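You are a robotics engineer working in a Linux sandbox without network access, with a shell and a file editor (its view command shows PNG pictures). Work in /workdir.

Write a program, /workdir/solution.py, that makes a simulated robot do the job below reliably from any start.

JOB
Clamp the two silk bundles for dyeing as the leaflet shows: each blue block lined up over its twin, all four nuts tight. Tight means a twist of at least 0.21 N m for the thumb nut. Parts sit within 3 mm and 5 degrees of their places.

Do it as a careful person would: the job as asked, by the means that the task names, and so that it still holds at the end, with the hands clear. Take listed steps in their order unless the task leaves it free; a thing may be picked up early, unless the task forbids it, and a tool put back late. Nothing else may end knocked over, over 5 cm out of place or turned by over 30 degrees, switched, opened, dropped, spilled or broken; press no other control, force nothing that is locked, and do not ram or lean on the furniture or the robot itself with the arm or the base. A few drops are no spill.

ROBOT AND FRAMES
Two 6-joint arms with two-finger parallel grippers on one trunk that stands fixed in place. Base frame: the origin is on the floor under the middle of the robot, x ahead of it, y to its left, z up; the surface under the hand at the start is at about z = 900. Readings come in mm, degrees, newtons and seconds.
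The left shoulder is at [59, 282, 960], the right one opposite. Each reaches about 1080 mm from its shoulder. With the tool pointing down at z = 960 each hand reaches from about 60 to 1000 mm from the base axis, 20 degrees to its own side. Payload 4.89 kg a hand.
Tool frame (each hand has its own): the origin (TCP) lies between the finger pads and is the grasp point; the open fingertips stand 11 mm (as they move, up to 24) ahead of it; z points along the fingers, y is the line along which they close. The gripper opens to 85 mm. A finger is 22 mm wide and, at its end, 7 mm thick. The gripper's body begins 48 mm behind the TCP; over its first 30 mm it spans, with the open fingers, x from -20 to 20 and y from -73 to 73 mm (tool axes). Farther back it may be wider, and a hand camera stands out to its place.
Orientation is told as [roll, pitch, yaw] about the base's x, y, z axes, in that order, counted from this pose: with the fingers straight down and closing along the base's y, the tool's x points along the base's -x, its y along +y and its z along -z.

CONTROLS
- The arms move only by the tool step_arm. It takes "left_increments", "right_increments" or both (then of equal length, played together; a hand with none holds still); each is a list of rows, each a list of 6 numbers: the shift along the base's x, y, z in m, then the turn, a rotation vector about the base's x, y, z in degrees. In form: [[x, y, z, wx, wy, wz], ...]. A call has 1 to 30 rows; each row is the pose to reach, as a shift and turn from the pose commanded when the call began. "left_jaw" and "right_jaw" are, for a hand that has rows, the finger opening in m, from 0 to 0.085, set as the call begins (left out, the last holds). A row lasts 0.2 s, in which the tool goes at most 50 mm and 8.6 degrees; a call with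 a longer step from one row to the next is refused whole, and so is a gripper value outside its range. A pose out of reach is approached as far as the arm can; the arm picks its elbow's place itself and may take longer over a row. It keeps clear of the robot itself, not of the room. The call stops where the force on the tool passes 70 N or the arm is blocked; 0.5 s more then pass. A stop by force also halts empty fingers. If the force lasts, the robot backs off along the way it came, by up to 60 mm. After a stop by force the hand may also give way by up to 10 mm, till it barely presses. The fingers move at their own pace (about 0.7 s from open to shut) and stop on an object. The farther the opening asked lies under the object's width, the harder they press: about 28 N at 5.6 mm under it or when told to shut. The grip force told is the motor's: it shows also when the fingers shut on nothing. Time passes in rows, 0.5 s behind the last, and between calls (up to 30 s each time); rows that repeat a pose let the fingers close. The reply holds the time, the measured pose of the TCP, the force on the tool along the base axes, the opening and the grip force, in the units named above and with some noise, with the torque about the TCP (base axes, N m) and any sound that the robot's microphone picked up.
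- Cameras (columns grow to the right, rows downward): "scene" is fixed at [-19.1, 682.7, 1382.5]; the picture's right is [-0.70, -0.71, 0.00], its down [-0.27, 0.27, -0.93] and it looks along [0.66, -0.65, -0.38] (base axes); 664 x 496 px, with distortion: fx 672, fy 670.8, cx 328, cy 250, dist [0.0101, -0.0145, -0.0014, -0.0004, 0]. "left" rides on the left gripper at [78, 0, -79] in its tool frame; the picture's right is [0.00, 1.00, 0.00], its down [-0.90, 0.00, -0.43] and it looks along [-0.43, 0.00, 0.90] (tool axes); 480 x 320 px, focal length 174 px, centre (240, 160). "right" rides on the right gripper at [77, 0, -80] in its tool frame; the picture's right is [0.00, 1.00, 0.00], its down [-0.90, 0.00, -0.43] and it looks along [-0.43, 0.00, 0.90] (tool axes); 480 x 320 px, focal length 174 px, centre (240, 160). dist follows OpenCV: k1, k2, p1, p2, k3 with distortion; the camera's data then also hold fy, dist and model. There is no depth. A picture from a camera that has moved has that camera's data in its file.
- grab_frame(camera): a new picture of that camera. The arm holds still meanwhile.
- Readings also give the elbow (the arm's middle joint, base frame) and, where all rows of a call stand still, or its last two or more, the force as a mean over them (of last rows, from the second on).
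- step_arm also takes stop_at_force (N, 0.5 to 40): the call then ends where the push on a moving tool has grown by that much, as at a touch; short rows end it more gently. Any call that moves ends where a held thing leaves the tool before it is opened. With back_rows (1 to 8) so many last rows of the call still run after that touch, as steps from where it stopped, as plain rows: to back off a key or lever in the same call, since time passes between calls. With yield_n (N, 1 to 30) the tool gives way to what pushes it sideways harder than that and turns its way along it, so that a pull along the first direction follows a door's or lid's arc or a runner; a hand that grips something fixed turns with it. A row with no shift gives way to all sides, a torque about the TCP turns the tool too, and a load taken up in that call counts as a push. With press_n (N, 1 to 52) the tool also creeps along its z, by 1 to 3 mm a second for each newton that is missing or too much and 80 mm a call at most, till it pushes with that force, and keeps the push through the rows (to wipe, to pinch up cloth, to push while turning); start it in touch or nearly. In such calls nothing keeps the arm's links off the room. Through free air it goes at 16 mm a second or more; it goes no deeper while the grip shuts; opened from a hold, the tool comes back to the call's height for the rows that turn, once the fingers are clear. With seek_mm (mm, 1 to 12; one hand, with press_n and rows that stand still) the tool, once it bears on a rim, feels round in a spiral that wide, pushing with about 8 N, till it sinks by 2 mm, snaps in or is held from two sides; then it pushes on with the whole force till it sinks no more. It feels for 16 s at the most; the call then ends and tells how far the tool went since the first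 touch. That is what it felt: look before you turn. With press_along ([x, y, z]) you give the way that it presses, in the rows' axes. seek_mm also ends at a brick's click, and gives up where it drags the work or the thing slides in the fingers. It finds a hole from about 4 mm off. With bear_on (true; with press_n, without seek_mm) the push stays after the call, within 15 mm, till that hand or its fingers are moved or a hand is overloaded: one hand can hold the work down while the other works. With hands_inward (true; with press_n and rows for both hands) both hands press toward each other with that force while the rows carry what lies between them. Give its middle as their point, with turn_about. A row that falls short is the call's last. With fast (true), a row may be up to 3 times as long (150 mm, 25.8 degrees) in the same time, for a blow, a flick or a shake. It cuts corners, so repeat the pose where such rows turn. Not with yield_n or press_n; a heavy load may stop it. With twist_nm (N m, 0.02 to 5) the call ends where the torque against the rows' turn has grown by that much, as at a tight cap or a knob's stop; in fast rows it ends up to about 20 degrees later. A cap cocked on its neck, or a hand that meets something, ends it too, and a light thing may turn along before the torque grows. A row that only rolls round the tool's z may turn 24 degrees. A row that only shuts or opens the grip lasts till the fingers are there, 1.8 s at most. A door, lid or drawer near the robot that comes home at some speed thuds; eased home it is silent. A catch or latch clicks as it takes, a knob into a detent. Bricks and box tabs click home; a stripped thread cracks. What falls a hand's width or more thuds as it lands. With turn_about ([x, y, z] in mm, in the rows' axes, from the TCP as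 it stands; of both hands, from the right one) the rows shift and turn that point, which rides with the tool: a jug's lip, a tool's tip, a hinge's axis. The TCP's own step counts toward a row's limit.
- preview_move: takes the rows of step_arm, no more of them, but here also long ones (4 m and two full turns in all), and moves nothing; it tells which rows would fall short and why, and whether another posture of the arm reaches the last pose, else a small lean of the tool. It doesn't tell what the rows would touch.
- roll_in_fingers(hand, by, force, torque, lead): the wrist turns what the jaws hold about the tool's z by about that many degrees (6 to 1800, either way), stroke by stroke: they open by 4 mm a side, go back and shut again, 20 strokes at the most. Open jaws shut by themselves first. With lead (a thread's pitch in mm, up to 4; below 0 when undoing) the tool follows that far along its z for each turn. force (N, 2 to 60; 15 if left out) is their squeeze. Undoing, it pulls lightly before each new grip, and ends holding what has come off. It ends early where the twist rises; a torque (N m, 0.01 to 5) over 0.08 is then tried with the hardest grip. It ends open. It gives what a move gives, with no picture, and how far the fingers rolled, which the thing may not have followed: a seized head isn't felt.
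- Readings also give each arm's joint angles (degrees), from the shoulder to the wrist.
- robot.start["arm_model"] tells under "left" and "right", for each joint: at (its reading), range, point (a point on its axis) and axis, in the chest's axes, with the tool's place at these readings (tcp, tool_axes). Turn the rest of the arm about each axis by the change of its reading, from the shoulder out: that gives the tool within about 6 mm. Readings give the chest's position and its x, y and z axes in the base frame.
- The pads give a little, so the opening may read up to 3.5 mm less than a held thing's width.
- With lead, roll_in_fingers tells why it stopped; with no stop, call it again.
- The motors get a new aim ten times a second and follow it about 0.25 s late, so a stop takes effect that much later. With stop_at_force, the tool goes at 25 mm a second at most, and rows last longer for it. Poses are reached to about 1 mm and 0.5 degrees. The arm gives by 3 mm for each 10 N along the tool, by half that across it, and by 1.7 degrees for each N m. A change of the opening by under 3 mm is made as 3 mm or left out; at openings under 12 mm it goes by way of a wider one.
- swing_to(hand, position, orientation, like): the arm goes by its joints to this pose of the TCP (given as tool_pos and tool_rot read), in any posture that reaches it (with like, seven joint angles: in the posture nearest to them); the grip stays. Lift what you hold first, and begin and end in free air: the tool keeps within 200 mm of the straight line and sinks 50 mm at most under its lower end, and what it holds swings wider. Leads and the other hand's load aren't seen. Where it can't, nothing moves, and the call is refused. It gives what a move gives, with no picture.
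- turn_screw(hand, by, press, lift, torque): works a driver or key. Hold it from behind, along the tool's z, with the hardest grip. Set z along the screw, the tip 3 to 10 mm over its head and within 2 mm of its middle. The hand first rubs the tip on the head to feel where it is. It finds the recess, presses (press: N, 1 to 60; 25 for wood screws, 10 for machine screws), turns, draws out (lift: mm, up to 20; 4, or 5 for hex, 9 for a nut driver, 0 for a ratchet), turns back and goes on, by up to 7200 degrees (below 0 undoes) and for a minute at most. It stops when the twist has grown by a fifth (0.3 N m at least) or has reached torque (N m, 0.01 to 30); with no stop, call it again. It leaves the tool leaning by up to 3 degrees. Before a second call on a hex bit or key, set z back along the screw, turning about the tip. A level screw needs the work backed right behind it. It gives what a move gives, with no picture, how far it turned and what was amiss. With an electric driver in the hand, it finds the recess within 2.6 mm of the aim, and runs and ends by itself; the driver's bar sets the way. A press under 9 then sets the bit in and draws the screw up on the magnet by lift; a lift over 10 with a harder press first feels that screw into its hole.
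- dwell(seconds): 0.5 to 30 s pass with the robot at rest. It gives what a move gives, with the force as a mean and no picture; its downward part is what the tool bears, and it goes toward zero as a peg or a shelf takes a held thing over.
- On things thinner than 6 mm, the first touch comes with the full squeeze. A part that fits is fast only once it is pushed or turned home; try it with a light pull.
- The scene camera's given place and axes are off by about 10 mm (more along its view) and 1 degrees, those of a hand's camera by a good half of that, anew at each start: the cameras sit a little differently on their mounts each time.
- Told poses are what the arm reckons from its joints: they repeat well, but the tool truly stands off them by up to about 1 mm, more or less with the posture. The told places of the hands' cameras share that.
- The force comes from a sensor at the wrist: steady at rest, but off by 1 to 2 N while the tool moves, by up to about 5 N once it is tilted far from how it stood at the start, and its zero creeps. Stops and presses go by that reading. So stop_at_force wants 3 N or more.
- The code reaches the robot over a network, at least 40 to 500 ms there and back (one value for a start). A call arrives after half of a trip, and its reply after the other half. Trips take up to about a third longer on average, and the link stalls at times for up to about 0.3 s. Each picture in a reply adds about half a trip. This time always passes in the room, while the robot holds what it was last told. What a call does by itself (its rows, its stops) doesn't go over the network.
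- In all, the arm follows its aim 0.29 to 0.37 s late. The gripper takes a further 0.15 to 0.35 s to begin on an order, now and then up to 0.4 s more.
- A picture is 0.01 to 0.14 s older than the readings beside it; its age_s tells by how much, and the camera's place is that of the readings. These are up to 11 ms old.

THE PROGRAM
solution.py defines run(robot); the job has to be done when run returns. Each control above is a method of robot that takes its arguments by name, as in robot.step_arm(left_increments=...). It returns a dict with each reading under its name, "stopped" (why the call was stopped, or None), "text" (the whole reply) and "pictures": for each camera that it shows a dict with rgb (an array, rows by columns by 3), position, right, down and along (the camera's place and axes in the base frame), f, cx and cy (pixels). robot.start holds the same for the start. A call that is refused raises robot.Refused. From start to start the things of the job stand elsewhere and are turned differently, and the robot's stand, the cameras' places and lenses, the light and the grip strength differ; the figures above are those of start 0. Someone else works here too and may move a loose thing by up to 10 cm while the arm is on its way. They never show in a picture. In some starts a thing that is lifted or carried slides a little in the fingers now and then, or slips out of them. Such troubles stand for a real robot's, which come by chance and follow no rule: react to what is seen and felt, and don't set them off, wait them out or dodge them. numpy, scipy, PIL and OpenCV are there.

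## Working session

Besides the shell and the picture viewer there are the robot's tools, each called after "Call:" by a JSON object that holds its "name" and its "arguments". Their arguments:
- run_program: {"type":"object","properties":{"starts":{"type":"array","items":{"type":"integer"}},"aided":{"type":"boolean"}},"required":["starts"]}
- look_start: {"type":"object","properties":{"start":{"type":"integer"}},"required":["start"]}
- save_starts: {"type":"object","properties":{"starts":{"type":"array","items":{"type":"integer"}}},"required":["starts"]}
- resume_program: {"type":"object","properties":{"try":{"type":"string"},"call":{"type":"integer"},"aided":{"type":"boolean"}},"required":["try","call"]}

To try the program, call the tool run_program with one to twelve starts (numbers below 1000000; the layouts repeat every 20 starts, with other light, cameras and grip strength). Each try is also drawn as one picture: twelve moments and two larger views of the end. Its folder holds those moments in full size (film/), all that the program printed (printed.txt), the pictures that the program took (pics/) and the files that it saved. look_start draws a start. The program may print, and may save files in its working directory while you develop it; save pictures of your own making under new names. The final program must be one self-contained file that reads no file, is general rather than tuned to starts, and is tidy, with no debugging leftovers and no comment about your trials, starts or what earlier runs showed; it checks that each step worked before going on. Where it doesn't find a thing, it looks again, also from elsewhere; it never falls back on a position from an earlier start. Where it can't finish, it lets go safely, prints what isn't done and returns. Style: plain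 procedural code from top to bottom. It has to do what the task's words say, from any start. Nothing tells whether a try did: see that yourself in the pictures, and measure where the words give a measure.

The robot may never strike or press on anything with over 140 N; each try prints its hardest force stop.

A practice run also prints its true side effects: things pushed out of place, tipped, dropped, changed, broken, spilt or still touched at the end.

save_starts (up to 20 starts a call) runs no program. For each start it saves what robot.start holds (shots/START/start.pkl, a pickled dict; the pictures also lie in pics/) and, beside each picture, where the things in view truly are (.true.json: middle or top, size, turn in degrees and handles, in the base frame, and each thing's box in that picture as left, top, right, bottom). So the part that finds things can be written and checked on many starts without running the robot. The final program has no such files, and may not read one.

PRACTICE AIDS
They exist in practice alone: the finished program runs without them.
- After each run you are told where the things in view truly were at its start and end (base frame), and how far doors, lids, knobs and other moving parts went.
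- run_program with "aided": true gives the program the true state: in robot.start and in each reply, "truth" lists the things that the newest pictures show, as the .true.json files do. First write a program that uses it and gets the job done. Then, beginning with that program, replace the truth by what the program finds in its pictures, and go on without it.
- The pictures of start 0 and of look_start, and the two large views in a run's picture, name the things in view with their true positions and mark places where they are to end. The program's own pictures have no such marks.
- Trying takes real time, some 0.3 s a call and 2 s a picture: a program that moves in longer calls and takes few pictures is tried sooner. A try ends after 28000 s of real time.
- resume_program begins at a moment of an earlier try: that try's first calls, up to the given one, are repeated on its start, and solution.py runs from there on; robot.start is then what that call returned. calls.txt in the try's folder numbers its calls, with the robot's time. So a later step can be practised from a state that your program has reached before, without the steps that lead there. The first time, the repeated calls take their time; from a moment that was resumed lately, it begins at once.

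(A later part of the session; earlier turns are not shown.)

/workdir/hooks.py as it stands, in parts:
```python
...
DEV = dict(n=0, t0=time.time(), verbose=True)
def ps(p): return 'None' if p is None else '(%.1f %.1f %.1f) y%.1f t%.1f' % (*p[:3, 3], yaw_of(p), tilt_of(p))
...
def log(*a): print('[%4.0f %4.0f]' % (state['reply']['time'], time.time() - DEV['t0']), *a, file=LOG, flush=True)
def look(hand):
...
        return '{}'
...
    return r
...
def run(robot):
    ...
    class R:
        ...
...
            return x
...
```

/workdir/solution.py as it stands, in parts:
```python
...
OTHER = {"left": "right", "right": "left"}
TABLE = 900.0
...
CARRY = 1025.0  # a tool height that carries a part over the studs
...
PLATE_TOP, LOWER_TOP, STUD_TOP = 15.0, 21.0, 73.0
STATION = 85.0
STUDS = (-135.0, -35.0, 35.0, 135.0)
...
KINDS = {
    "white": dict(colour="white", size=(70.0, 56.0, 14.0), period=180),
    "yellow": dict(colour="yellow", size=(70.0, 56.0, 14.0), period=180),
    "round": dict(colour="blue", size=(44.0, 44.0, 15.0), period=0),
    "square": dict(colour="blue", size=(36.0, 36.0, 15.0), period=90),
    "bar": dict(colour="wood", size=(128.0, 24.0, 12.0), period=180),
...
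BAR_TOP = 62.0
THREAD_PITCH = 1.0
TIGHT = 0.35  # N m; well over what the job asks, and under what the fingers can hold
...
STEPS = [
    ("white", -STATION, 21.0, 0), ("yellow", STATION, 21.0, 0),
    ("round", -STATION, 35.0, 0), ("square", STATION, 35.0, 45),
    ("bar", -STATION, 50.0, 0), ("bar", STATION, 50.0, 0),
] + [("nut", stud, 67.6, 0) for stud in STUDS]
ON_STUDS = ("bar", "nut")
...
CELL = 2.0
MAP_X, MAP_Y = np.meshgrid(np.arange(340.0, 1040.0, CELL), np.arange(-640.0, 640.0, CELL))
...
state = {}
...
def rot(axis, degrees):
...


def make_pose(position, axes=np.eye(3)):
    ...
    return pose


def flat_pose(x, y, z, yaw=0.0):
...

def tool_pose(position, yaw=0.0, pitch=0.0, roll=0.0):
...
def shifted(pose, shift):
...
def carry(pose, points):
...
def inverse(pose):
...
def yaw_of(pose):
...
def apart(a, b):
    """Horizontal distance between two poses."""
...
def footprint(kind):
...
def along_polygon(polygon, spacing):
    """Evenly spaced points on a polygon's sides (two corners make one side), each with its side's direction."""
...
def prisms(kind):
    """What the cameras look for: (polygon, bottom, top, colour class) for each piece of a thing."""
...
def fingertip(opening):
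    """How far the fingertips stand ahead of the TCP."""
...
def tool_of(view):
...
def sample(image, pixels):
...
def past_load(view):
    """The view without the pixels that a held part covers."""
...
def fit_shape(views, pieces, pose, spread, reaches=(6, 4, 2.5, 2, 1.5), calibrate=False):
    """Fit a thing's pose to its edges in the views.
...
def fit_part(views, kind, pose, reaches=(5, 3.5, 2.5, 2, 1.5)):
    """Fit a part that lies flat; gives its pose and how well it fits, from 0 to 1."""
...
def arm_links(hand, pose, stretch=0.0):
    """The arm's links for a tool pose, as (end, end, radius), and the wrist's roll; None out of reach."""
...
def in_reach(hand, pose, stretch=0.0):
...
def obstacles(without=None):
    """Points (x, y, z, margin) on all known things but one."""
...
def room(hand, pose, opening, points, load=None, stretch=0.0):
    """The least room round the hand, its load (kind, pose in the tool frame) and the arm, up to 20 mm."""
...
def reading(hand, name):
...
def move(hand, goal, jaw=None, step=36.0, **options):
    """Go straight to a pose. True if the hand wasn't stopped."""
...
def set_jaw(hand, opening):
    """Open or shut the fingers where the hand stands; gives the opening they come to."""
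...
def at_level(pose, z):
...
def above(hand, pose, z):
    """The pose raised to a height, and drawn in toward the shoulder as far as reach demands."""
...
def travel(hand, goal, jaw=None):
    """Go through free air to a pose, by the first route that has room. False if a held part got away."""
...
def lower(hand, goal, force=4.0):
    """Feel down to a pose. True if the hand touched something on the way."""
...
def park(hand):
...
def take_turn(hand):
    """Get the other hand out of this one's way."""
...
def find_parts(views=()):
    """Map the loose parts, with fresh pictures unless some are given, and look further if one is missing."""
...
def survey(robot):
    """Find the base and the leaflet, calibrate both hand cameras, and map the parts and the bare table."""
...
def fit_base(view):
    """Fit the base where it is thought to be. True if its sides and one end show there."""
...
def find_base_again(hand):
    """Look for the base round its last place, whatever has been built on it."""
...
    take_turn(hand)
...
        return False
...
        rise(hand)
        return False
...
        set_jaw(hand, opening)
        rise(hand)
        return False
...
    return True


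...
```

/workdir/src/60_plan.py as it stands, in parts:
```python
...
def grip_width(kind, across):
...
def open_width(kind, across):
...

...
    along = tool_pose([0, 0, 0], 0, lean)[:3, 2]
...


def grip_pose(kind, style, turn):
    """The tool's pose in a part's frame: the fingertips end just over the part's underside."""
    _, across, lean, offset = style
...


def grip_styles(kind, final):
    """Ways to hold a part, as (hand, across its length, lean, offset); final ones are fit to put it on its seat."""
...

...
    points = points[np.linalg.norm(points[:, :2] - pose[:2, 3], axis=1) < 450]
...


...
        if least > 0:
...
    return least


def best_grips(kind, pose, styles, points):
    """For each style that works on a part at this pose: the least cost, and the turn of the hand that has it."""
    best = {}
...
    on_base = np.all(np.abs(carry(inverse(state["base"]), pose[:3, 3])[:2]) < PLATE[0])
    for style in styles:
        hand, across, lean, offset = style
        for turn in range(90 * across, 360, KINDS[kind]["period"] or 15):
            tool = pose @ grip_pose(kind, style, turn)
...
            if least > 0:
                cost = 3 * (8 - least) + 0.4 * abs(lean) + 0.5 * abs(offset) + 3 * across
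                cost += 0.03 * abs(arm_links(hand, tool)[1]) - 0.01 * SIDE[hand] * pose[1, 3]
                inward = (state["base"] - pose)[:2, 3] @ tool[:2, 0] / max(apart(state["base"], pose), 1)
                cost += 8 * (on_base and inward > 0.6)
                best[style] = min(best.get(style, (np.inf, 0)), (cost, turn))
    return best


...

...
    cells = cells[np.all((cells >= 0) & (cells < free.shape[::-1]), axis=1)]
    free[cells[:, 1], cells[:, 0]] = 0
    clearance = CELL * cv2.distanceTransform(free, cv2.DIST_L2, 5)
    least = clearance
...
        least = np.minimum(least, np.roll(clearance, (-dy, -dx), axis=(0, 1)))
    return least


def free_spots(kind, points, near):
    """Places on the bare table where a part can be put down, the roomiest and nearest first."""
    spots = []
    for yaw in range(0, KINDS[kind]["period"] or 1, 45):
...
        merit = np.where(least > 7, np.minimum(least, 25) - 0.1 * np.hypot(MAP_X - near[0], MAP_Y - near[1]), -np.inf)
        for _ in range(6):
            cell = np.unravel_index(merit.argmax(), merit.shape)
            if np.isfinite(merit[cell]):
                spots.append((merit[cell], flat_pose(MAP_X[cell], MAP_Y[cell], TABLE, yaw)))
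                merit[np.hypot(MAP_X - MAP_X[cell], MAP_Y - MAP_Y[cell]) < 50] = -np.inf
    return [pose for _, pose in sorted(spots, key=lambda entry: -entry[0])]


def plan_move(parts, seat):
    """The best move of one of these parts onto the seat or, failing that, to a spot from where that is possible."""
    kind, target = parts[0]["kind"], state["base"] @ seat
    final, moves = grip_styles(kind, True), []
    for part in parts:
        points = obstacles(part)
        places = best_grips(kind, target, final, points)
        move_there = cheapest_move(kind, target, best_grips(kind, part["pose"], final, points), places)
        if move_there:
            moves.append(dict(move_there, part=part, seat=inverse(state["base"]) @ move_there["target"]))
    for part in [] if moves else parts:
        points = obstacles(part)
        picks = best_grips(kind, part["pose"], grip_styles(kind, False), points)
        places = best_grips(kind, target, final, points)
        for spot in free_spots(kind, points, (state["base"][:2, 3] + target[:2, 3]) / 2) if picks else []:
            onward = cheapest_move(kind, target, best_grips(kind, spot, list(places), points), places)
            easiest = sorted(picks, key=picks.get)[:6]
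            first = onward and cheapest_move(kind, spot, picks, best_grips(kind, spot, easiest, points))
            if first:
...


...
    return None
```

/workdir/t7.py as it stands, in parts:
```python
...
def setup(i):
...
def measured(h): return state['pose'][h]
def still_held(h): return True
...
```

```bash
cd /workdir; python - <<'E'
p='/workdir/src/60_plan.py'; s=open(p).read()
s=s.replace('''    points = points[np.linalg.norm(points[:, :2] - pose[:2, 3], axis=1) < 450]
''','''    points = around(points, pose)
''')
s=s.replace('''def best_grips(''','''def around(points, pose):
    """The obstacles round a part; the fingertips may come close to whatever it rests on."""
    points = points[np.linalg.norm(points[:, :2] - pose[:2, 3], axis=1) < 450]
    points[points[:, 2] < pose[2, 3] + 1, 3] = -5
    return points


def room_to_come(hand, tool, opening, points):
    """The least room, up to 8 mm, at a tool pose and on the way down to it."""
    least = min(8.0, room(hand, tool, opening, points))
    for rise in (35, 65, CARRY - tool[2, 3]):
        if least > 0:
            stop = shifted(tool, [0, 0, rise]) if rise == 35 else above(hand, tool, tool[2, 3] + rise)
            least = min(least, room(hand, stop, opening, points))
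    return least


def best_grips(''')
s=s.replace('''            least = 8.0
            for stop in [tool, shifted(tool, [0, 0, 35]), above(hand, tool, tool[2, 3] + 65), above(hand, tool, CARRY)]:
                least = min(least, room(hand, stop, open_width(kind, across), points)) if least > 0 else least
''','''            least = room_to_come(hand, tool, open_width(kind, across), points)
''')
s=s.replace('''def grip_pose(kind, style, turn):
    """The tool's pose in a part's frame: the fingertips end just over the part's underside."""
    _, across, lean, offset = style
    along = tool_pose([0, 0, 0], 0, lean)[:3, 2]
    pad = [offset, 0, 3.0 - 7 * along[2] + 11 * abs(along[0])]
    return flat_pose(0, 0, 0, turn) @ tool_pose(pad - (fingertip(grip_width(kind, across)) - 7) * along, 0, lean)
''','''def tips_at(lean, opening):
    """The pose of a leaning tool whose fingertips reach down to the origin's level, with their pads over it."""
    along = tool_pose([0, 0, 0], 0, lean)[:3, 2]
    return tool_pose([0, 0, 11 * abs(along[0]) - 7 * along[2]] - (fingertip(opening) - 7) * along, 0, lean)


def grip_pose(kind, style, turn):
    """The tool's pose in a part's frame: the fingertips end just over the part's underside."""
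    _, across, lean, offset = style
    return flat_pose(0, 0, 0, turn) @ flat_pose(offset, 0, 3.0) @ tips_at(lean, grip_width(kind, across))
''')
a=s.index('def free_spots('); b=s.index('def plan_move(')
s=s[:a]+'''def table_room(kind, yaw, points):
    """For each cell of the table map: how much bare table would lie round a part there."""
    free = cv2.morphologyEx(state["bare"].astype(np.uint8), cv2.MORPH_CLOSE, np.ones((5, 5), np.uint8))
    cells = np.round((points[:, :2] - [MAP_X[0, 0], MAP_Y[0, 0]]) / CELL).astype(int)
    cells = cells[np.all((cells >= 0) & (cells < free.shape[::-1]), axis=1)]
    free[cells[:, 1], cells[:, 0]] = 0
    clearance = CELL * cv2.distanceTransform(free, cv2.DIST_L2, 5)
    least = clearance
    for dx, dy in np.round(along_polygon(footprint(kind), 6)[0] @ rot("z", yaw)[:2, :2].T / CELL).astype(int):
        least = np.minimum(least, np.roll(clearance, (-dy, -dx), axis=(0, 1)))
    return least


def free_spots(kind, points, near):
    """Places on the bare table where a part can be put down, the roomiest and nearest first."""
    spots = []
    for yaw in range(0, KINDS[kind]["period"] or 1, 45):
        least = table_room(kind, yaw, points)
        merit = np.where(least > 7, np.minimum(least, 25) - 0.1 * np.hypot(MAP_X - near[0], MAP_Y - near[1]), -np.inf)
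        for _ in range(6):
            cell = np.unravel_index(merit.argmax(), merit.shape)
            if np.isfinite(merit[cell]):
                spots.append((merit[cell], flat_pose(MAP_X[cell], MAP_Y[cell], TABLE, yaw)))
                merit[np.hypot(MAP_X - MAP_X[cell], MAP_Y - MAP_Y[cell]) < 50] = -np.inf
    return [pose for _, pose in sorted(spots, key=lambda entry: -entry[0])]


'''+s[b:]+'''

def plan_slide(part):
    """How shut fingers can draw a part that no grip reaches into the open: (hand, tool pose, shift), or None."""
    kind, pose = part["kind"], part["pose"]
    points = around(obstacles(part), pose)
    top = pose[:3, 3] + [0, 0, KINDS[kind]["size"][2]]
    touches = [(room_to_come(hand, tool, 0, points) - 0.1 * abs(lean), hand, tool)
               for hand in HANDS for lean in (0, 20, -20, 35, -35) for yaw in range(0, 360, 30)
               for tool in [flat_pose(*top, yaw) @ tips_at(lean, 0)]]
    merit, hand, tool = max(touches, key=lambda touch: touch[0])
    spare = table_room(kind, yaw_of(pose), points)
    inward = np.degrees(np.arctan2(*(state["base"] - pose)[1::-1, 3]))
    for distance in (50, 75, 30) if merit > -3 else ():
        for turn in (0, 25, -25, 50, -50, 80, -80, 120, -120):
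            shift = rot("z", inward + turn) @ [distance, 0, 0]
            way = [shifted(pose, shift * share) for share in (0.3, 0.6, 1.0)]
            if (all(sample(spare, (stop[None, None, :2, 3] - [MAP_X[0, 0], MAP_Y[0, 0]]) / CELL) > 3 for stop in way)
                    and room_to_come(hand, shifted(tool, shift), 0, points) > 0
                    and best_grips(kind, way[-1], grip_styles(kind, False), points)):
                return hand, tool, shift
    return None
'''
open(p,'w').write(s)
E
cat > src/70_parts.py <<'E'


# ---------------------------------------------------------------- picking and placing

def turn_spread(kind, degrees):
    return degrees if KINDS[kind]["period"] else 0


def refit_part(hand, part):
    """Look at a part where it should lie and note its pose. True if it is there."""
    view = look(hand)
    pose, fit = fit_part([view], part["kind"], part["pose"], (8, 6, 4, 2.5, 2, 1.5))
    if fit < 0.55 or apart(pose, part["pose"]) > 8:
        return False
    part["pose"] = pose
    return True


def rise(hand):
    """Go up from the work to carrying height."""
    move(hand, shifted(state["pose"][hand], [0, 0, 35]), step=14)
    return travel(hand, above(hand, state["pose"][hand], CARRY))


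def fit_in_hand(view, kind, in_hand):
    """Fit a held part, which may have slid along the pads or swung between them."""
    along = np.abs(in_hand[1, :3]) < 0.5
    spread = np.r_[np.where(along, 6, 0.7), np.where(along, [1, 1, turn_spread(kind, 2)], 6)]
    pose, support, sight = fit_shape([view], prisms(kind), tool_of(view) @ in_hand, spread, (9, 7, 5, 3.5, 2.5, 2, 1.5))
    return inverse(tool_of(view)) @ pose, support * min(1.0, sight / 0.4)


def pick(plan):
    """Take a part up. False if it isn't where it was, or the grip fails."""
    hand, part, kind = plan["hand"], plan["part"], plan["part"]["kind"]
    width, opening = grip_width(kind, plan["style"][1]), open_width(kind, plan["style"][1])
    take_turn(hand)
    travel(hand, above(hand, part["pose"] @ plan["grip"], max(CARRY, part["pose"][2, 3] + 100)), opening)
    if not refit_part(hand, part):
        return False
    travel(hand, shifted(part["pose"] @ plan["grip"], [0, 0, 30]))
    if not refit_part(hand, part):
        rise(hand)
        return False
    tool = part["pose"] @ plan["grip"]
    move(hand, shifted(tool, [0, 0, KINDS[kind]["size"][2] + 6]))
    blocked = lower(hand, tool, 5) and measured(hand)[2, 3] > tool[2, 3] + 3
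    if blocked or abs(set_jaw(hand, width - 6) - width + 0.5) > 3.5:
        set_jaw(hand, opening)
        rise(hand)
        return False
    view = look(hand)
    lying = inverse(tool_of(view)) @ part["pose"]
    lying[1, 3] = 0
    turned = tool_of(view) @ lying
    lying = inverse(tool_of(view)) @ flat_pose(*turned[:3, 3], yaw_of(tool_of(view) @ inverse(plan["grip"])))
    lying = make_pose(lying[:3, 3], inverse(plan["grip"])[:3, :3])
    part.update(pose=None, in_hand=lying, first=lying, first_seen=fit_in_hand(view, kind, lying)[0])
    part["seen"] = part["first_seen"]
    state["held"][hand] = part
    return True


def check_load(hand, view):
    """Follow how the held part has slid since it was taken. False if it is gone."""
    part = state["held"][hand]
    if not still_held(hand):
        return False
    seen, fit = fit_in_hand(view, part["kind"], part["seen"])
    if fit < 0.5:
        tries = [fit_in_hand(view, part["kind"], shifted(part["seen"], [dx, 0, 0])) for dx in (-7, 7, -14, 14)]
        seen, fit = max(tries + [(seen, fit)], key=lambda entry: entry[1])
    if fit > 0.3:
        change = seen @ inverse(part["first_seen"])
        slide = seen[:3, 3] - part["first_seen"][:3, 3]
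        swing = Rotation.from_matrix(change[:3, :3]).as_rotvec(degrees=True)[1]
        part["seen"] = seen
        part["in_hand"] = make_pose(part["first"][:3, 3] + slide * [1, 0, 1] * (np.linalg.norm(slide) > 0.9),
                                    rot("y", swing * (abs(swing) > 3)) @ part["first"][:3, :3])
    return True


def release(hand, pose):
    """Open the fingers and go up; the part is taken to lie at pose."""
    part = state["held"][hand]
    set_jaw(hand, min(85.0, state["jaw"][hand] + 20))
    for key in ("in_hand", "first", "first_seen", "seen"):
        del part[key]
    part["pose"], state["held"][hand] = pose, None
    rise(hand)


def load_level(hand):
    """The height of the held part's underside."""
    return (measured(hand) @ state["held"][hand]["in_hand"])[2, 3]


def put_on_studs(hand, goal):
    """Let a bar or nut down over its studs, feeling for them if it lands on their tips. True if it went down."""
    part = state["held"][hand]
    for _ in range(3):
        lower(hand, shifted(make_pose(np.r_[state["pose"][hand][:2, 3], (goal @ inverse(part["in_hand"]))[2, 3]],
                                      state["pose"][hand][:3, :3]), [0, 0, -3]))
        if load_level(hand) < goal[2, 3] + 2.2:
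            return True
        play(hand, np.zeros((3, 6)), press_n=8, seek_mm=4)
        if load_level(hand) < goal[2, 3] + 2.2:
            return True
        if load_level(hand) > TABLE + STUD_TOP - 2.5:
            break
    return False


def place(plan):
    """Carry the held part to its seat or spot and put it down. False if it gets lost on the way."""
    hand, part, seat = plan["hand"], plan["part"], plan["seat"]
    threading = seat is not None and part["kind"] in ON_STUDS

    def goal():
        return plan["target"] if seat is None else state["base"] @ seat

    def tool():
        return goal() @ inverse(part["in_hand"])

    if not rise(hand):
        return False
    for _ in range(4):
        if not travel(hand, above(hand, tool(), CARRY)):
            return False
        view = look(hand)
        if not check_load(hand, view):
            return False
        if seat is not None and not fit_base(past_load(view)):
            find_base_again(hand)
            if not travel(hand, above(hand, tool(), CARRY)):
                return False
        gap = TABLE + STUD_TOP + 7 - goal()[2, 3] if threading else 20
        if not travel(hand, shifted(tool(), [0, 0, gap])):
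            return False
        view = look(hand)
        if not check_load(hand, view):
            return False
        if seat is not None:
            fit_base(past_load(view))
        move(hand, shifted(tool(), [0, 0, gap - 2]))
        if threading:
            down = put_on_studs(hand, goal())
        else:
            lower(hand, shifted(tool(), [0, 0, -4]))
            down = load_level(hand) < goal()[2, 3] + 5
        if not still_held(hand):
            return False
        if down:
            release(hand, goal())
            return True
        if not rise(hand):
            return False
        if seat is None:
            break
    raise RuntimeError(f"the {part['kind']} doesn't go down on its place")


def slide_clear(part):
    """Draw a part that no grip reaches into the open with shut fingertips."""
    slide = plan_slide(part)
    if slide is None:
        return False
    hand, tool, shift = slide
    take_turn(hand)
    travel(hand, above(hand, tool, CARRY), 0)
    travel(hand, shifted(tool, [0, 0, 12]))
    lower(hand, shifted(tool, [0, 0, -4]))
    rows = [np.r_[shift * share, 0, 0, 0] for share in np.r_[np.zeros(3), np.linspace(0, 1, 14)]]
    play(hand, rows, press_n=6, press_along=[0, 0, -1])
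    rise(hand)
    return True


def sits_right(hand, part, seat):
    """Look at a part that has been put on its seat, and note where it is. True if it is well placed."""
    view = look(hand)
    fit_base(view)
    part["pose"], fit = fit_part([view], part["kind"], state["base"] @ seat)
    off = inverse(state["base"] @ seat) @ part["pose"]
    limit = 3.0 if part["kind"] in ON_STUDS else 1.8
    return fit > 0.4 and np.linalg.norm(off[:2, 3]) < limit and abs(yaw_of(off)) < 3


def install(kind, seat):
    """Bring a loose part of this kind onto its seat, and see that it is there."""
    for _ in range(9):
        parts = [part for part in state["parts"] if part["kind"] == kind and "on_base" not in part and part["pose"] is not None]
        if not parts:
            find_parts()
            if all(part["pose"] is None for part in state["parts"] if part["kind"] == kind and "on_base" not in part):
                raise RuntimeError(f"no {kind} is to be found")
            continue
        plan = plan_move(parts, seat)
        if plan is None:
            if not any(slide_clear(part) for part in parts):
                raise RuntimeError(f"the {kind} can't be reached")
            find_parts()
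        elif not pick(plan):
            find_parts()
        elif not place(plan):
            release(plan["hand"], None)
            find_parts()
        elif plan["seat"] is not None and sits_right(plan["hand"], plan["part"], plan["seat"]):
            plan["part"]["on_base"] = inverse(state["base"]) @ plan["part"].pop("pose")
            return
    raise RuntimeError(f"the {kind} doesn't come to sit on its place")
E
python - <<'E'
p='/workdir/src/70_parts.py'; s=open(p).read()
s=s.replace('''    lying = inverse(tool_of(view)) @ part["pose"]
    lying[1, 3] = 0
    turned = tool_of(view) @ lying
    lying = inverse(tool_of(view)) @ flat_pose(*turned[:3, 3], yaw_of(tool_of(view) @ inverse(plan["grip"])))
    lying = make_pose(lying[:3, 3], inverse(plan["grip"])[:3, :3])
''','''    lying = make_pose(carry(inverse(tool_of(view)), part["pose"][:3, 3]) * [1, 0, 1], plan["grip"][:3, :3].T)
''')
open(p,'w').write(s)
E
cat > src/80_nuts.py <<'E'


# ---------------------------------------------------------------- tightening

def hold_base(hand, end):
    """Bear down on the plate near one of its ends, on the robot's side, and stay there."""
    find_base_again(hand)
    toward_robot = np.sign(carry(inverse(state["base"]), [0, 0, 0])[1])
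    spot = state["base"] @ flat_pose(142 * end, 34 * toward_robot, PLATE_TOP, -90 * toward_robot)
    points = around(obstacles(), spot)
    tools = [spot @ flat_pose(0, 0, 0, turn) @ tips_at(lean, 0) for lean in (-15, -25) for turn in (0, 20, -20)]
    tool = max(tools, key=lambda option: min(room_to_come(hand, option, 0, points), 3))
    travel(hand, above(hand, tool, CARRY + 20), 0)
    travel(hand, shifted(tool, [0, 0, 12]))
    if not lower(hand, shifted(tool, [0, 0, -5])):
        raise RuntimeError("the base is not under the holding hand")
    play(hand, np.zeros((6, 6)), press_n=25, press_along=[0, 0, -1], bear_on=True)


def over_nut(hand, stud, z, roll=None):
    """The upright tool pose on a stud's axis, with the wrist at this roll or as it is."""
    position = carry(state["base"], [stud, 0, 0]) * [1, 1, 0] + [0, 0, z]
    if roll is None:
        return tool_pose(position, yaw_of(state["pose"][hand]))
    return tool_pose(position, arm_links(hand, tool_pose(position), 10)[1] - roll)


def spin(hand, degrees, jaw, sink=0.0, **options):
    """Set the fingers, then roll the wrist clockwise as seen from above. True if it wasn't stopped."""
    count = int(abs(degrees) / 23) + 1
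    rows = [[0, 0, -sink * step / count, 0, 0, -degrees * step / count] for step in range(1, count + 1)]
    return play(hand, [[0] * 6] * (5 if jaw < 30 else 3) + rows, jaw, **options)


def wrist_roll(hand):
    return arm_links(hand, state["pose"][hand], 10)[1]


def go_to_nut(hand, stud, z):
    """Step from nut to nut just over their tops."""
    clear = TABLE + STUD_TOP + 45
    if apart(state["pose"][hand], over_nut(hand, stud, z)) > 3:
        move(hand, at_level(state["pose"][hand], max(clear, state["pose"][hand][2, 3])))
        move(hand, over_nut(hand, stud, clear))
    move(hand, over_nut(hand, stud, z))


def gap_under(hand, stud):
    """Touch a nut's top with shut fingers; gives how far it still stands over the bar."""
    seated = TABLE + BAR_TOP + KINDS["nut"]["size"][2] + fingertip(0)
    go_to_nut(hand, stud, seated + 14)
    set_jaw(hand, 0)
    if not lower(hand, over_nut(hand, stud, seated - 5)):
        raise RuntimeError("a nut is not on its stud")
    gap = measured(hand)[2, 3] - seated
    move(hand, over_nut(hand, stud, seated + 14))
    return gap


def grip_level(gap):
    """The tool's height for turning a nut that stands so far over the bar."""
    return TABLE + BAR_TOP + gap + 4.5 + fingertip(30)


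def run_down(hand, stud, gap, depth):
    """Turn a nut down by depth mm. True if it met resistance before that."""
    set_jaw(hand, 43)
    degrees = 360 * depth / THREAD_PITCH
    strokes = int(degrees / 322) + 1
    stroke = degrees / strokes
    for _ in range(strokes):
        go_to_nut(hand, stud, grip_level(gap))
        spin(hand, -stroke / 2 - wrist_roll(hand), 43)
        sink = stroke / 360 * THREAD_PITCH
        free = spin(hand, stroke, 20, sink, twist_nm=0.12)
        set_jaw(hand, 43)
        if not free:
            return True
        gap -= sink
    return False


def tighten(hand, stud, torque):
    """Turn a seated nut on to the torque. True if it reached that at once."""
    go_to_nut(hand, stud, grip_level(0))
    spin(hand, -40 - wrist_roll(hand), 43)
    state["reply"] = state["robot"].roll_in_fingers(hand=hand, by=120, lead=THREAD_PITCH, torque=torque, force=30)
    state["pose"][hand] = measured(hand)
    reached, rolled = "torque" in (state["reply"]["stopped"] or ""), state["reply"]["fingers rolled"]
    set_jaw(hand, 43)
    return reached and abs(rolled) < 25


def clamp(end):
    """Run both nuts at one end of the base down evenly, and tighten them in turn."""
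    studs = [stud for stud in STUDS if stud * end > 0]
    hand = "left" if carry(state["base"], [end * STATION, 0, 0])[1] > state["base"][1, 3] else "right"
    take_turn(OTHER[hand])
    hold_base(OTHER[hand], -end)
    travel(hand, over_nut(hand, studs[0], CARRY + 20, 0), 43)
    fit_base(look(hand))
    for _ in range(4):
        gaps = [gap_under(hand, stud) for stud in studs]
        if max(gaps) < 2.0 and np.ptp(gaps) < 0.6:
            break
        level = min(1.3, *gaps)
        for stud, gap in reversed(list(zip(studs, gaps))):
            if gap > level + 0.2:
                run_down(hand, stud, gap, gap - level)
    else:
        raise RuntimeError("a nut doesn't run down its stud")
    for turn in range(10):
        if run_down(hand, studs[(turn + 1) % 2], max(0.0, min(gaps) - 0.3 * turn), 0.6 if turn else 0.3):
            break
    firm = 0
    for turn in range(turn, turn + 14):
        firm = firm + 1 if tighten(hand, studs[turn % 2], TIGHT) else 0
        if firm == 2:
            break
    for working in (hand, OTHER[hand]):
        rise(working)
    if firm < 2:
        raise RuntimeError("a nut doesn't come tight")


def let_go():
    """Put down what a hand still holds, and take both hands away."""
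    for hand in HANDS:
        part = state["held"][hand]
        try:
            if part is not None:
                spots = free_spots(part["kind"], obstacles(), state["pose"][hand][:2, 3])
                target = next(spot for spot in spots + [None]
                              if spot is None or in_reach(hand, spot @ inverse(part["in_hand"])))
                if target is not None:
                    place(dict(hand=hand, part=part, seat=None, target=target))
            if state["held"][hand] is None and state["jaw"][hand] > 0:
                set_jaw(hand, min(85.0, state["jaw"][hand] + 20))
            rise(hand)
        except (RuntimeError, state["robot"].Refused) as trouble:
            print(f"The {hand} hand can't get clear: {trouble}.")


def run(robot):
    to_do = [f"{kind} at {x:+.0f} mm" for kind, x, _, _ in STEPS] + ["tightening at the round block", "tightening at the square block"]
    try:
        survey(robot)
        for kind, x, z, turn in STEPS:
            install(kind, flat_pose(x, 0, z, turn))
            to_do.pop(0)
        for end in (-1, 1):
            clamp(end)
            to_do.pop(0)
        for hand in HANDS:
            park(hand)
        print("Both bundles are clamped and all four nuts are tight.")
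    except (RuntimeError, robot.Refused) as trouble:
        let_go()
        print(f"Stopped: {trouble}. Not done: {', '.join(to_do)}.")
E
cat >> hooks.py <<'E'
def short(x):
    if isinstance(x, np.ndarray): return ps(x) if x.shape == (4, 4) else str(x) if x.size < 8 else '..'
    if isinstance(x, dict):
        if 'image' in x: return 'v%s' % x.get('n')
        if 'style' in x: return 'plan(%s %s cost %.0f tgt %s %s)' % (x['part']['kind'], x['style'], x['cost'], ps(x['target']), 'relay' if x['seat'] is None else '')
        if 'kind' in x: return '%s@%s' % (x['kind'], ps(x.get('pose')))
        return '{}'
    if isinstance(x, (list, tuple)): return '[' + ' '.join(short(e) for e in x[:4]) + ']'
    if isinstance(x, (float, np.floating)): return '%.2f' % x
    return str(x)
def true_of(kind, near):
    T = [t for t in DEV.get('truth') or [] if kind in t['name'].split() and 'city' not in t['name']]
    if not T or near is None: return ''
    t = min(T, key=lambda t: np.linalg.norm(np.array(t['centre'][:2]) - near[:2, 3]))
    return 'TRUE %s y%d t%d' % ([int(c) for c in t['centre']], t['yaw'], t['tilt'])
def traced(name, extra=None):
    f = globals()[name]
    def g(*a, **k):
        try: r = f(*a, **k)
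        except Exception as e:
            log(name, 'RAISED', repr(e)); raise
        log(name, *[short(e) for e in a], '->', short(r), extra(*a) if extra else '')
        return r
    globals()[name] = g
def _mount(hand):
    M = state['mount'][hand]; return '%s %s %s' % (ps(state['base']), M[:3, 3], Rotation.from_matrix(M[:3, :3]).as_rotvec(degrees=True))
def _load(hand, view):
    p = state['held'][hand]
    return 'in_hand %s seen-first %s %s | %s' % (p['in_hand'][:3, 3], p['seen'][:3, 3] - p['first_seen'][:3, 3], ps(tool_of(view) @ p['in_hand']), true_of(p['kind'], tool_of(view)))
traced('calibrate', _mount); traced('spot_leaflet'); traced('plan_move'); traced('plan_slide'); traced('pick'); traced('place')
traced('map_parts', lambda v: ' '.join('%s(%.0f %.0f %.0f)' % (p['kind'][:2], *p['pose'][:3, 3]) for p in state['parts'] if p.get('pose') is not None))
traced('refit_part', lambda h, p: true_of(p['kind'], p['pose'])); traced('check_load', _load); traced('fit_in_hand')
traced('fit_base', lambda v: ps(state['base']) + ' ' + true_of('base', state['base'])); traced('find_base_again')
traced('put_on_studs'); traced('load_level'); traced('sits_right', lambda h, p, s: ps(inverse(state['base'] @ s) @ p['pose']) + ' ' + true_of(p['kind'], p['pose']))
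traced('gap_under'); traced('run_down'); traced('tighten', lambda *a: ''); traced('hold_base'); traced('install'); traced('clamp')
_play = play
def play(hand, rows, jaw=None, **o):
    r = _play(hand, rows, jaw, **o)
    if o or not r:
        x = state['reply']
        notes = [l for l in x['text'].split('\n') if not l.startswith(('time', 'left_', 'right_', 'chest', 'left joints', 'right joints'))]
        log('   play', hand, len(rows), o, ps(measured(hand)), 'F', reading(hand, 'wrist_force'), 'T', reading(hand, 'torque'), 'w', reading(hand, 'width'), notes)
    return r
_run = run
def run(robot):
    roll = robot.roll_in_fingers
    class R:
        def __getattr__(self, n): return getattr(robot, n)
        def roll_in_fingers(self, **k):
            x = roll(**k); h = k['hand']
            log('   roll', k, x[h + '_tool_pos'], x[h + '_tool_rot'], 'T', x[h + '_torque'], [(q, x[q]) for q in x if not q.startswith(('left', 'right', 'chest', 'text', 'pict', 'time', 'truth'))])
            return x
    _run(R()); log('END')
E
cat > build.sh <<'E'
#!/bin/bash
cd /workdir
if [ "$1" = final ]; then cat src/*.py > solution.py; else cat src/*.py hooks.py $1 > solution.py; fi
python -m py_compile solution.py && wc -l solution.py
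E
chmod +x build.sh; ./build.sh; python -m pyflakes solution.py 2>/dev/null | head; python - <<'E'
import sys; sys.argv=['x']; sys.path.insert(0,'/workdir')
exec(open('/workdir/t7.py').read())
setup(7)
state['parts']=[p for p in state['parts'] if p['kind'] in ('bar','nut')]
p=[p for p in state['parts'] if p['pose'][1,3]<-340][0]
h,t,s=plan_slide(p); print(h,ps(t),s)
state['base']=flat_pose(600,0,900,-90); state['pose']['left']=tool_pose([600,0,1000])
for r in (0,100,-150): print(arm_links('left',over_nut('left',-35,1000,r))[1])
E
```

```text
1446 solution.py
left (682.00 -344.31 937.89) y-90.00 t35.00 [-13.29  48.2    0.  ]
-1.8283488550158088e-15
100.0
-150.00000000000003
```

Call:
{"name": "run_program", "arguments": {"starts": [100,107,108,118], "aided": true}}

```text
start 100: the program ran to its end; ended at 1299 s after 578 calls; force stops 0; side effects: none; picture: runs/015_start100/film.png
truly, at the start (base frame, mm): dye clamp base middle [605.0, 70.0, 936.0], turned -90.0 degrees; white silk bundle middle [583.0, -147.0, 907.0], turned -20.0 degrees; round resist block middle [694.0, -171.0, 907.0], turned -180.0 degrees; clamp bar middle [755.0, 145.0, 906.0], turned -90.0 degrees; yellow silk bundle middle [551.0, 287.0, 907.0], turned 159.0 degrees; square resist block middle [721.0, 285.0, 907.0], turned -161.0 degrees; clamp bar middle [750.0, -63.0, 906.0], turned -95.0 degrees; thumb nut middle [734.0, 378.0, 908.0], turned 92.0 degrees; thumb nut middle [520.0, 162.0, 908.0], turned -93.0 degrees; thumb nut middle [692.0, 180.0, 908.0], turned 97.0 degrees; thumb nut middle [700.0, -1.0, 908.0], turned -179.0 degrees; dyeing leaflet middle [679.0, -450.0, 1033.0], turned -90.0 degrees
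truly, at the end (base frame, mm): dye clamp base middle [597.0, 81.0, 936.0], turned -86.0 degrees; white silk bundle middle [592.0, 165.0, 928.0], turned -85.0 degrees; round resist block middle [592.0, 167.0, 942.0], turned -158.0 degrees; clamp bar middle [591.0, 167.0, 956.0], turned -86.0 degrees; yellow silk bundle middle [604.0, -4.0, 928.0], turned -86.0 degrees; square resist block middle [604.0, -5.0, 942.0], turned -86.0 degrees; clamp bar middle [604.0, -3.0, 956.0], turned 94.0 degrees; thumb nut middle [588.0, 216.0, 970.0], turned 51.0 degrees; thumb nut middle [594.0, 116.0, 970.0], turned -91.0 degrees; thumb nut middle [599.0, 46.0, 970.0], turned 87.0 degrees; thumb nut middle [606.0, -54.0, 970.0], turned 171.0 degrees; dyeing leaflet middle [679.0, -450.0, 1033.0], turned -90.0 degrees
Both bundles are clamped and all four nuts are tight.

start 107: the program ran to its end; ended at 547 s after 341 calls; force stops 0; side effects: none; picture: runs/015_start107/film.png
truly, at the start (base frame, mm): dye clamp base middle [604.0, -71.0, 936.0], turned -90.0 degrees; white silk bundle middle [553.0, -324.0, 907.0], turned -102.0 degrees; round resist block middle [681.0, -282.0, 907.0], turned -65.0 degrees; clamp bar middle [706.0, -109.0, 906.0], turned -96.0 degrees; yellow silk bundle middle [534.0, 160.0, 907.0], turned 123.0 degrees; square resist block middle [661.0, 220.0, 907.0], turned -81.0 degrees; clamp bar middle [682.0, -354.0, 906.0], turned -8.0 degrees; thumb nut middle [621.0, 128.0, 908.0], turned -148.0 degrees; thumb nut middle [517.0, -137.0, 908.0], turned 159.0 degrees; thumb nut middle [703.0, 102.0, 908.0], turned -156.0 degrees; thumb nut middle [517.0, -248.0, 908.0], turned 148.0 degrees; dyeing leaflet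 middle [679.0, -600.0, 1033.0], turned -90.0 degrees
truly, at the end (base frame, mm): dye clamp base middle [604.0, -71.0, 936.0], turned -90.0 degrees; white silk bundle middle [603.0, 14.0, 928.0], turned 91.0 degrees; round resist block middle [603.0, 15.0, 942.0], turned -110.0 degrees; clamp bar middle [706.0, -109.0, 906.0], turned -96.0 degrees; yellow silk bundle middle [604.0, -155.0, 928.0], turned 90.0 degrees; square resist block middle [604.0, -156.0, 942.0], turned 1.0 degrees; clamp bar middle [682.0, -354.0, 906.0], turned -8.0 degrees; thumb nut middle [621.0, 128.0, 908.0], turned -148.0 degrees; thumb nut middle [517.0, -137.0, 908.0], turned 159.0 degrees; thumb nut middle [703.0, 102.0, 908.0], turned -156.0 degrees; thumb nut middle [517.0, -248.0, 908.0], turned 148.0 degrees; dyeing leaflet middle [679.0, -600.0, 1033.0], turned -90.0 degrees; orange city block middle [577.0, 665.0, 912.0], turned -10.0 degrees
Stopped: the bar doesn't come to sit on its place. Not done: bar at -85 mm, bar at +85 mm, nut at -135 mm, nut at -35 mm, nut at +35 mm, nut at +135 mm, tightening at the round block, tightening at the square block.

start 108: the program ran to its end; ended at 287 s after 158 calls; force stops 0; side effects: none; picture: runs/015_start108/film.png
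truly, at the start (base frame, mm): dye clamp base middle [755.0, -80.0, 936.0], turned -90.0 degrees; white silk bundle middle [681.0, -361.0, 907.0], turned -1.0 degrees; round resist block middle [744.0, -281.0, 907.0], turned 83.0 degrees; clamp bar middle [719.0, 201.0, 906.0], turned 15.0 degrees; yellow silk bundle middle [845.0, 218.0, 907.0], turned 50.0 degrees; square resist block middle [863.0, 3.0, 907.0], turned -16.0 degrees; clamp bar middle [897.0, -142.0, 906.0], turned -94.0 degrees; thumb nut middle [671.0, -54.0, 908.0], turned -176.0 degrees; thumb nut middle [869.0, -263.0, 908.0], turned 10.0 degrees; thumb nut middle [831.0, -350.0, 908.0], turned 95.0 degrees; thumb nut middle [843.0, -138.0, 908.0], turned -69.0 degrees
truly, at the end (base frame, mm): dye clamp base middle [755.0, -80.0, 936.0], turned -90.0 degrees; white silk bundle middle [756.0, 5.0, 928.0], turned -90.0 degrees; round resist block middle [744.0, -281.0, 907.0], turned 83.0 degrees; clamp bar middle [719.0, 201.0, 906.0], turned 15.0 degrees; yellow silk bundle middle [872.0, 283.0, 907.0], turned 90.0 degrees; square resist block middle [863.0, 3.0, 907.0], turned -16.0 degrees; clamp bar middle [897.0, -142.0, 906.0], turned -94.0 degrees; thumb nut middle [671.0, -54.0, 908.0], turned -176.0 degrees; thumb nut middle [869.0, -263.0, 908.0], turned 10.0 degrees; thumb nut middle [831.0, -350.0, 908.0], turned 95.0 degrees; thumb nut middle [843.0, -138.0, 908.0], turned -69.0 degrees; grey city block middle [823.0, 666.0, 912.0], turned 82.0 degrees; yellow paint dish middle [1031.0, 638.0, 918.0], turned 70.0 degrees; orange city block middle [893.0, 680.0, 912.0], turned 90.0 degrees
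Stopped: the left hand has no free way. Not done: yellow at +85 mm, round at -85 mm, square at +85 mm, bar at -85 mm, bar at +85 mm, nut at -135 mm, nut at -35 mm, nut at +35 mm, nut at +135 mm, tightening at the round block, tightening at the square block.

start 118: the program ran to its end; ended at 1014 s after 480 calls; force stops 0; side effects: none; picture: runs/015_start118/film.png
truly, at the start (base frame, mm): dye clamp base middle [655.0, 70.0, 936.0], turned -90.0 degrees; white silk bundle middle [645.0, -161.0, 907.0], turned 27.0 degrees; round resist block middle [795.0, -173.0, 907.0], turned -78.0 degrees; clamp bar middle [794.0, 176.0, 906.0], turned -83.0 degrees; yellow silk bundle middle [702.0, 294.0, 907.0], turned 23.0 degrees; square resist block middle [696.0, 451.0, 907.0], turned 99.0 degrees; clamp bar middle [751.0, -38.0, 906.0], turned 87.0 degrees; thumb nut middle [564.0, 236.0, 908.0], turned 33.0 degrees; thumb nut middle [740.0, 219.0, 908.0], turned 104.0 degrees; thumb nut middle [568.0, -62.0, 908.0], turned -54.0 degrees; thumb nut middle [552.0, 139.0, 908.0], turned 117.0 degrees
truly, at the end (base frame, mm): dye clamp base middle [646.0, 70.0, 936.0], turned -92.0 degrees; white silk bundle middle [649.0, 155.0, 928.0], turned -92.0 degrees; round resist block middle [649.0, 154.0, 942.0], turned -95.0 degrees; clamp bar middle [649.0, 156.0, 956.0], turned -92.0 degrees; yellow silk bundle middle [645.0, -15.0, 928.0], turned 89.0 degrees; square resist block middle [644.0, -16.0, 942.0], turned 89.0 degrees; clamp bar middle [644.0, -15.0, 956.0], turned -92.0 degrees; thumb nut middle [650.0, 205.0, 970.0], turned -16.0 degrees; thumb nut middle [647.0, 105.0, 970.0], turned 95.0 degrees; thumb nut middle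 [642.0, -65.0, 976.0], turned -54.0 degrees; thumb nut middle [645.0, 35.0, 976.0], turned 113.0 degrees; dyeing leaflet middle [687.0, -430.0, 1033.0], turned -90.0 degrees
Stopped: a nut doesn't come tight. Not done: tightening at the round block, tightening at the square block.
```

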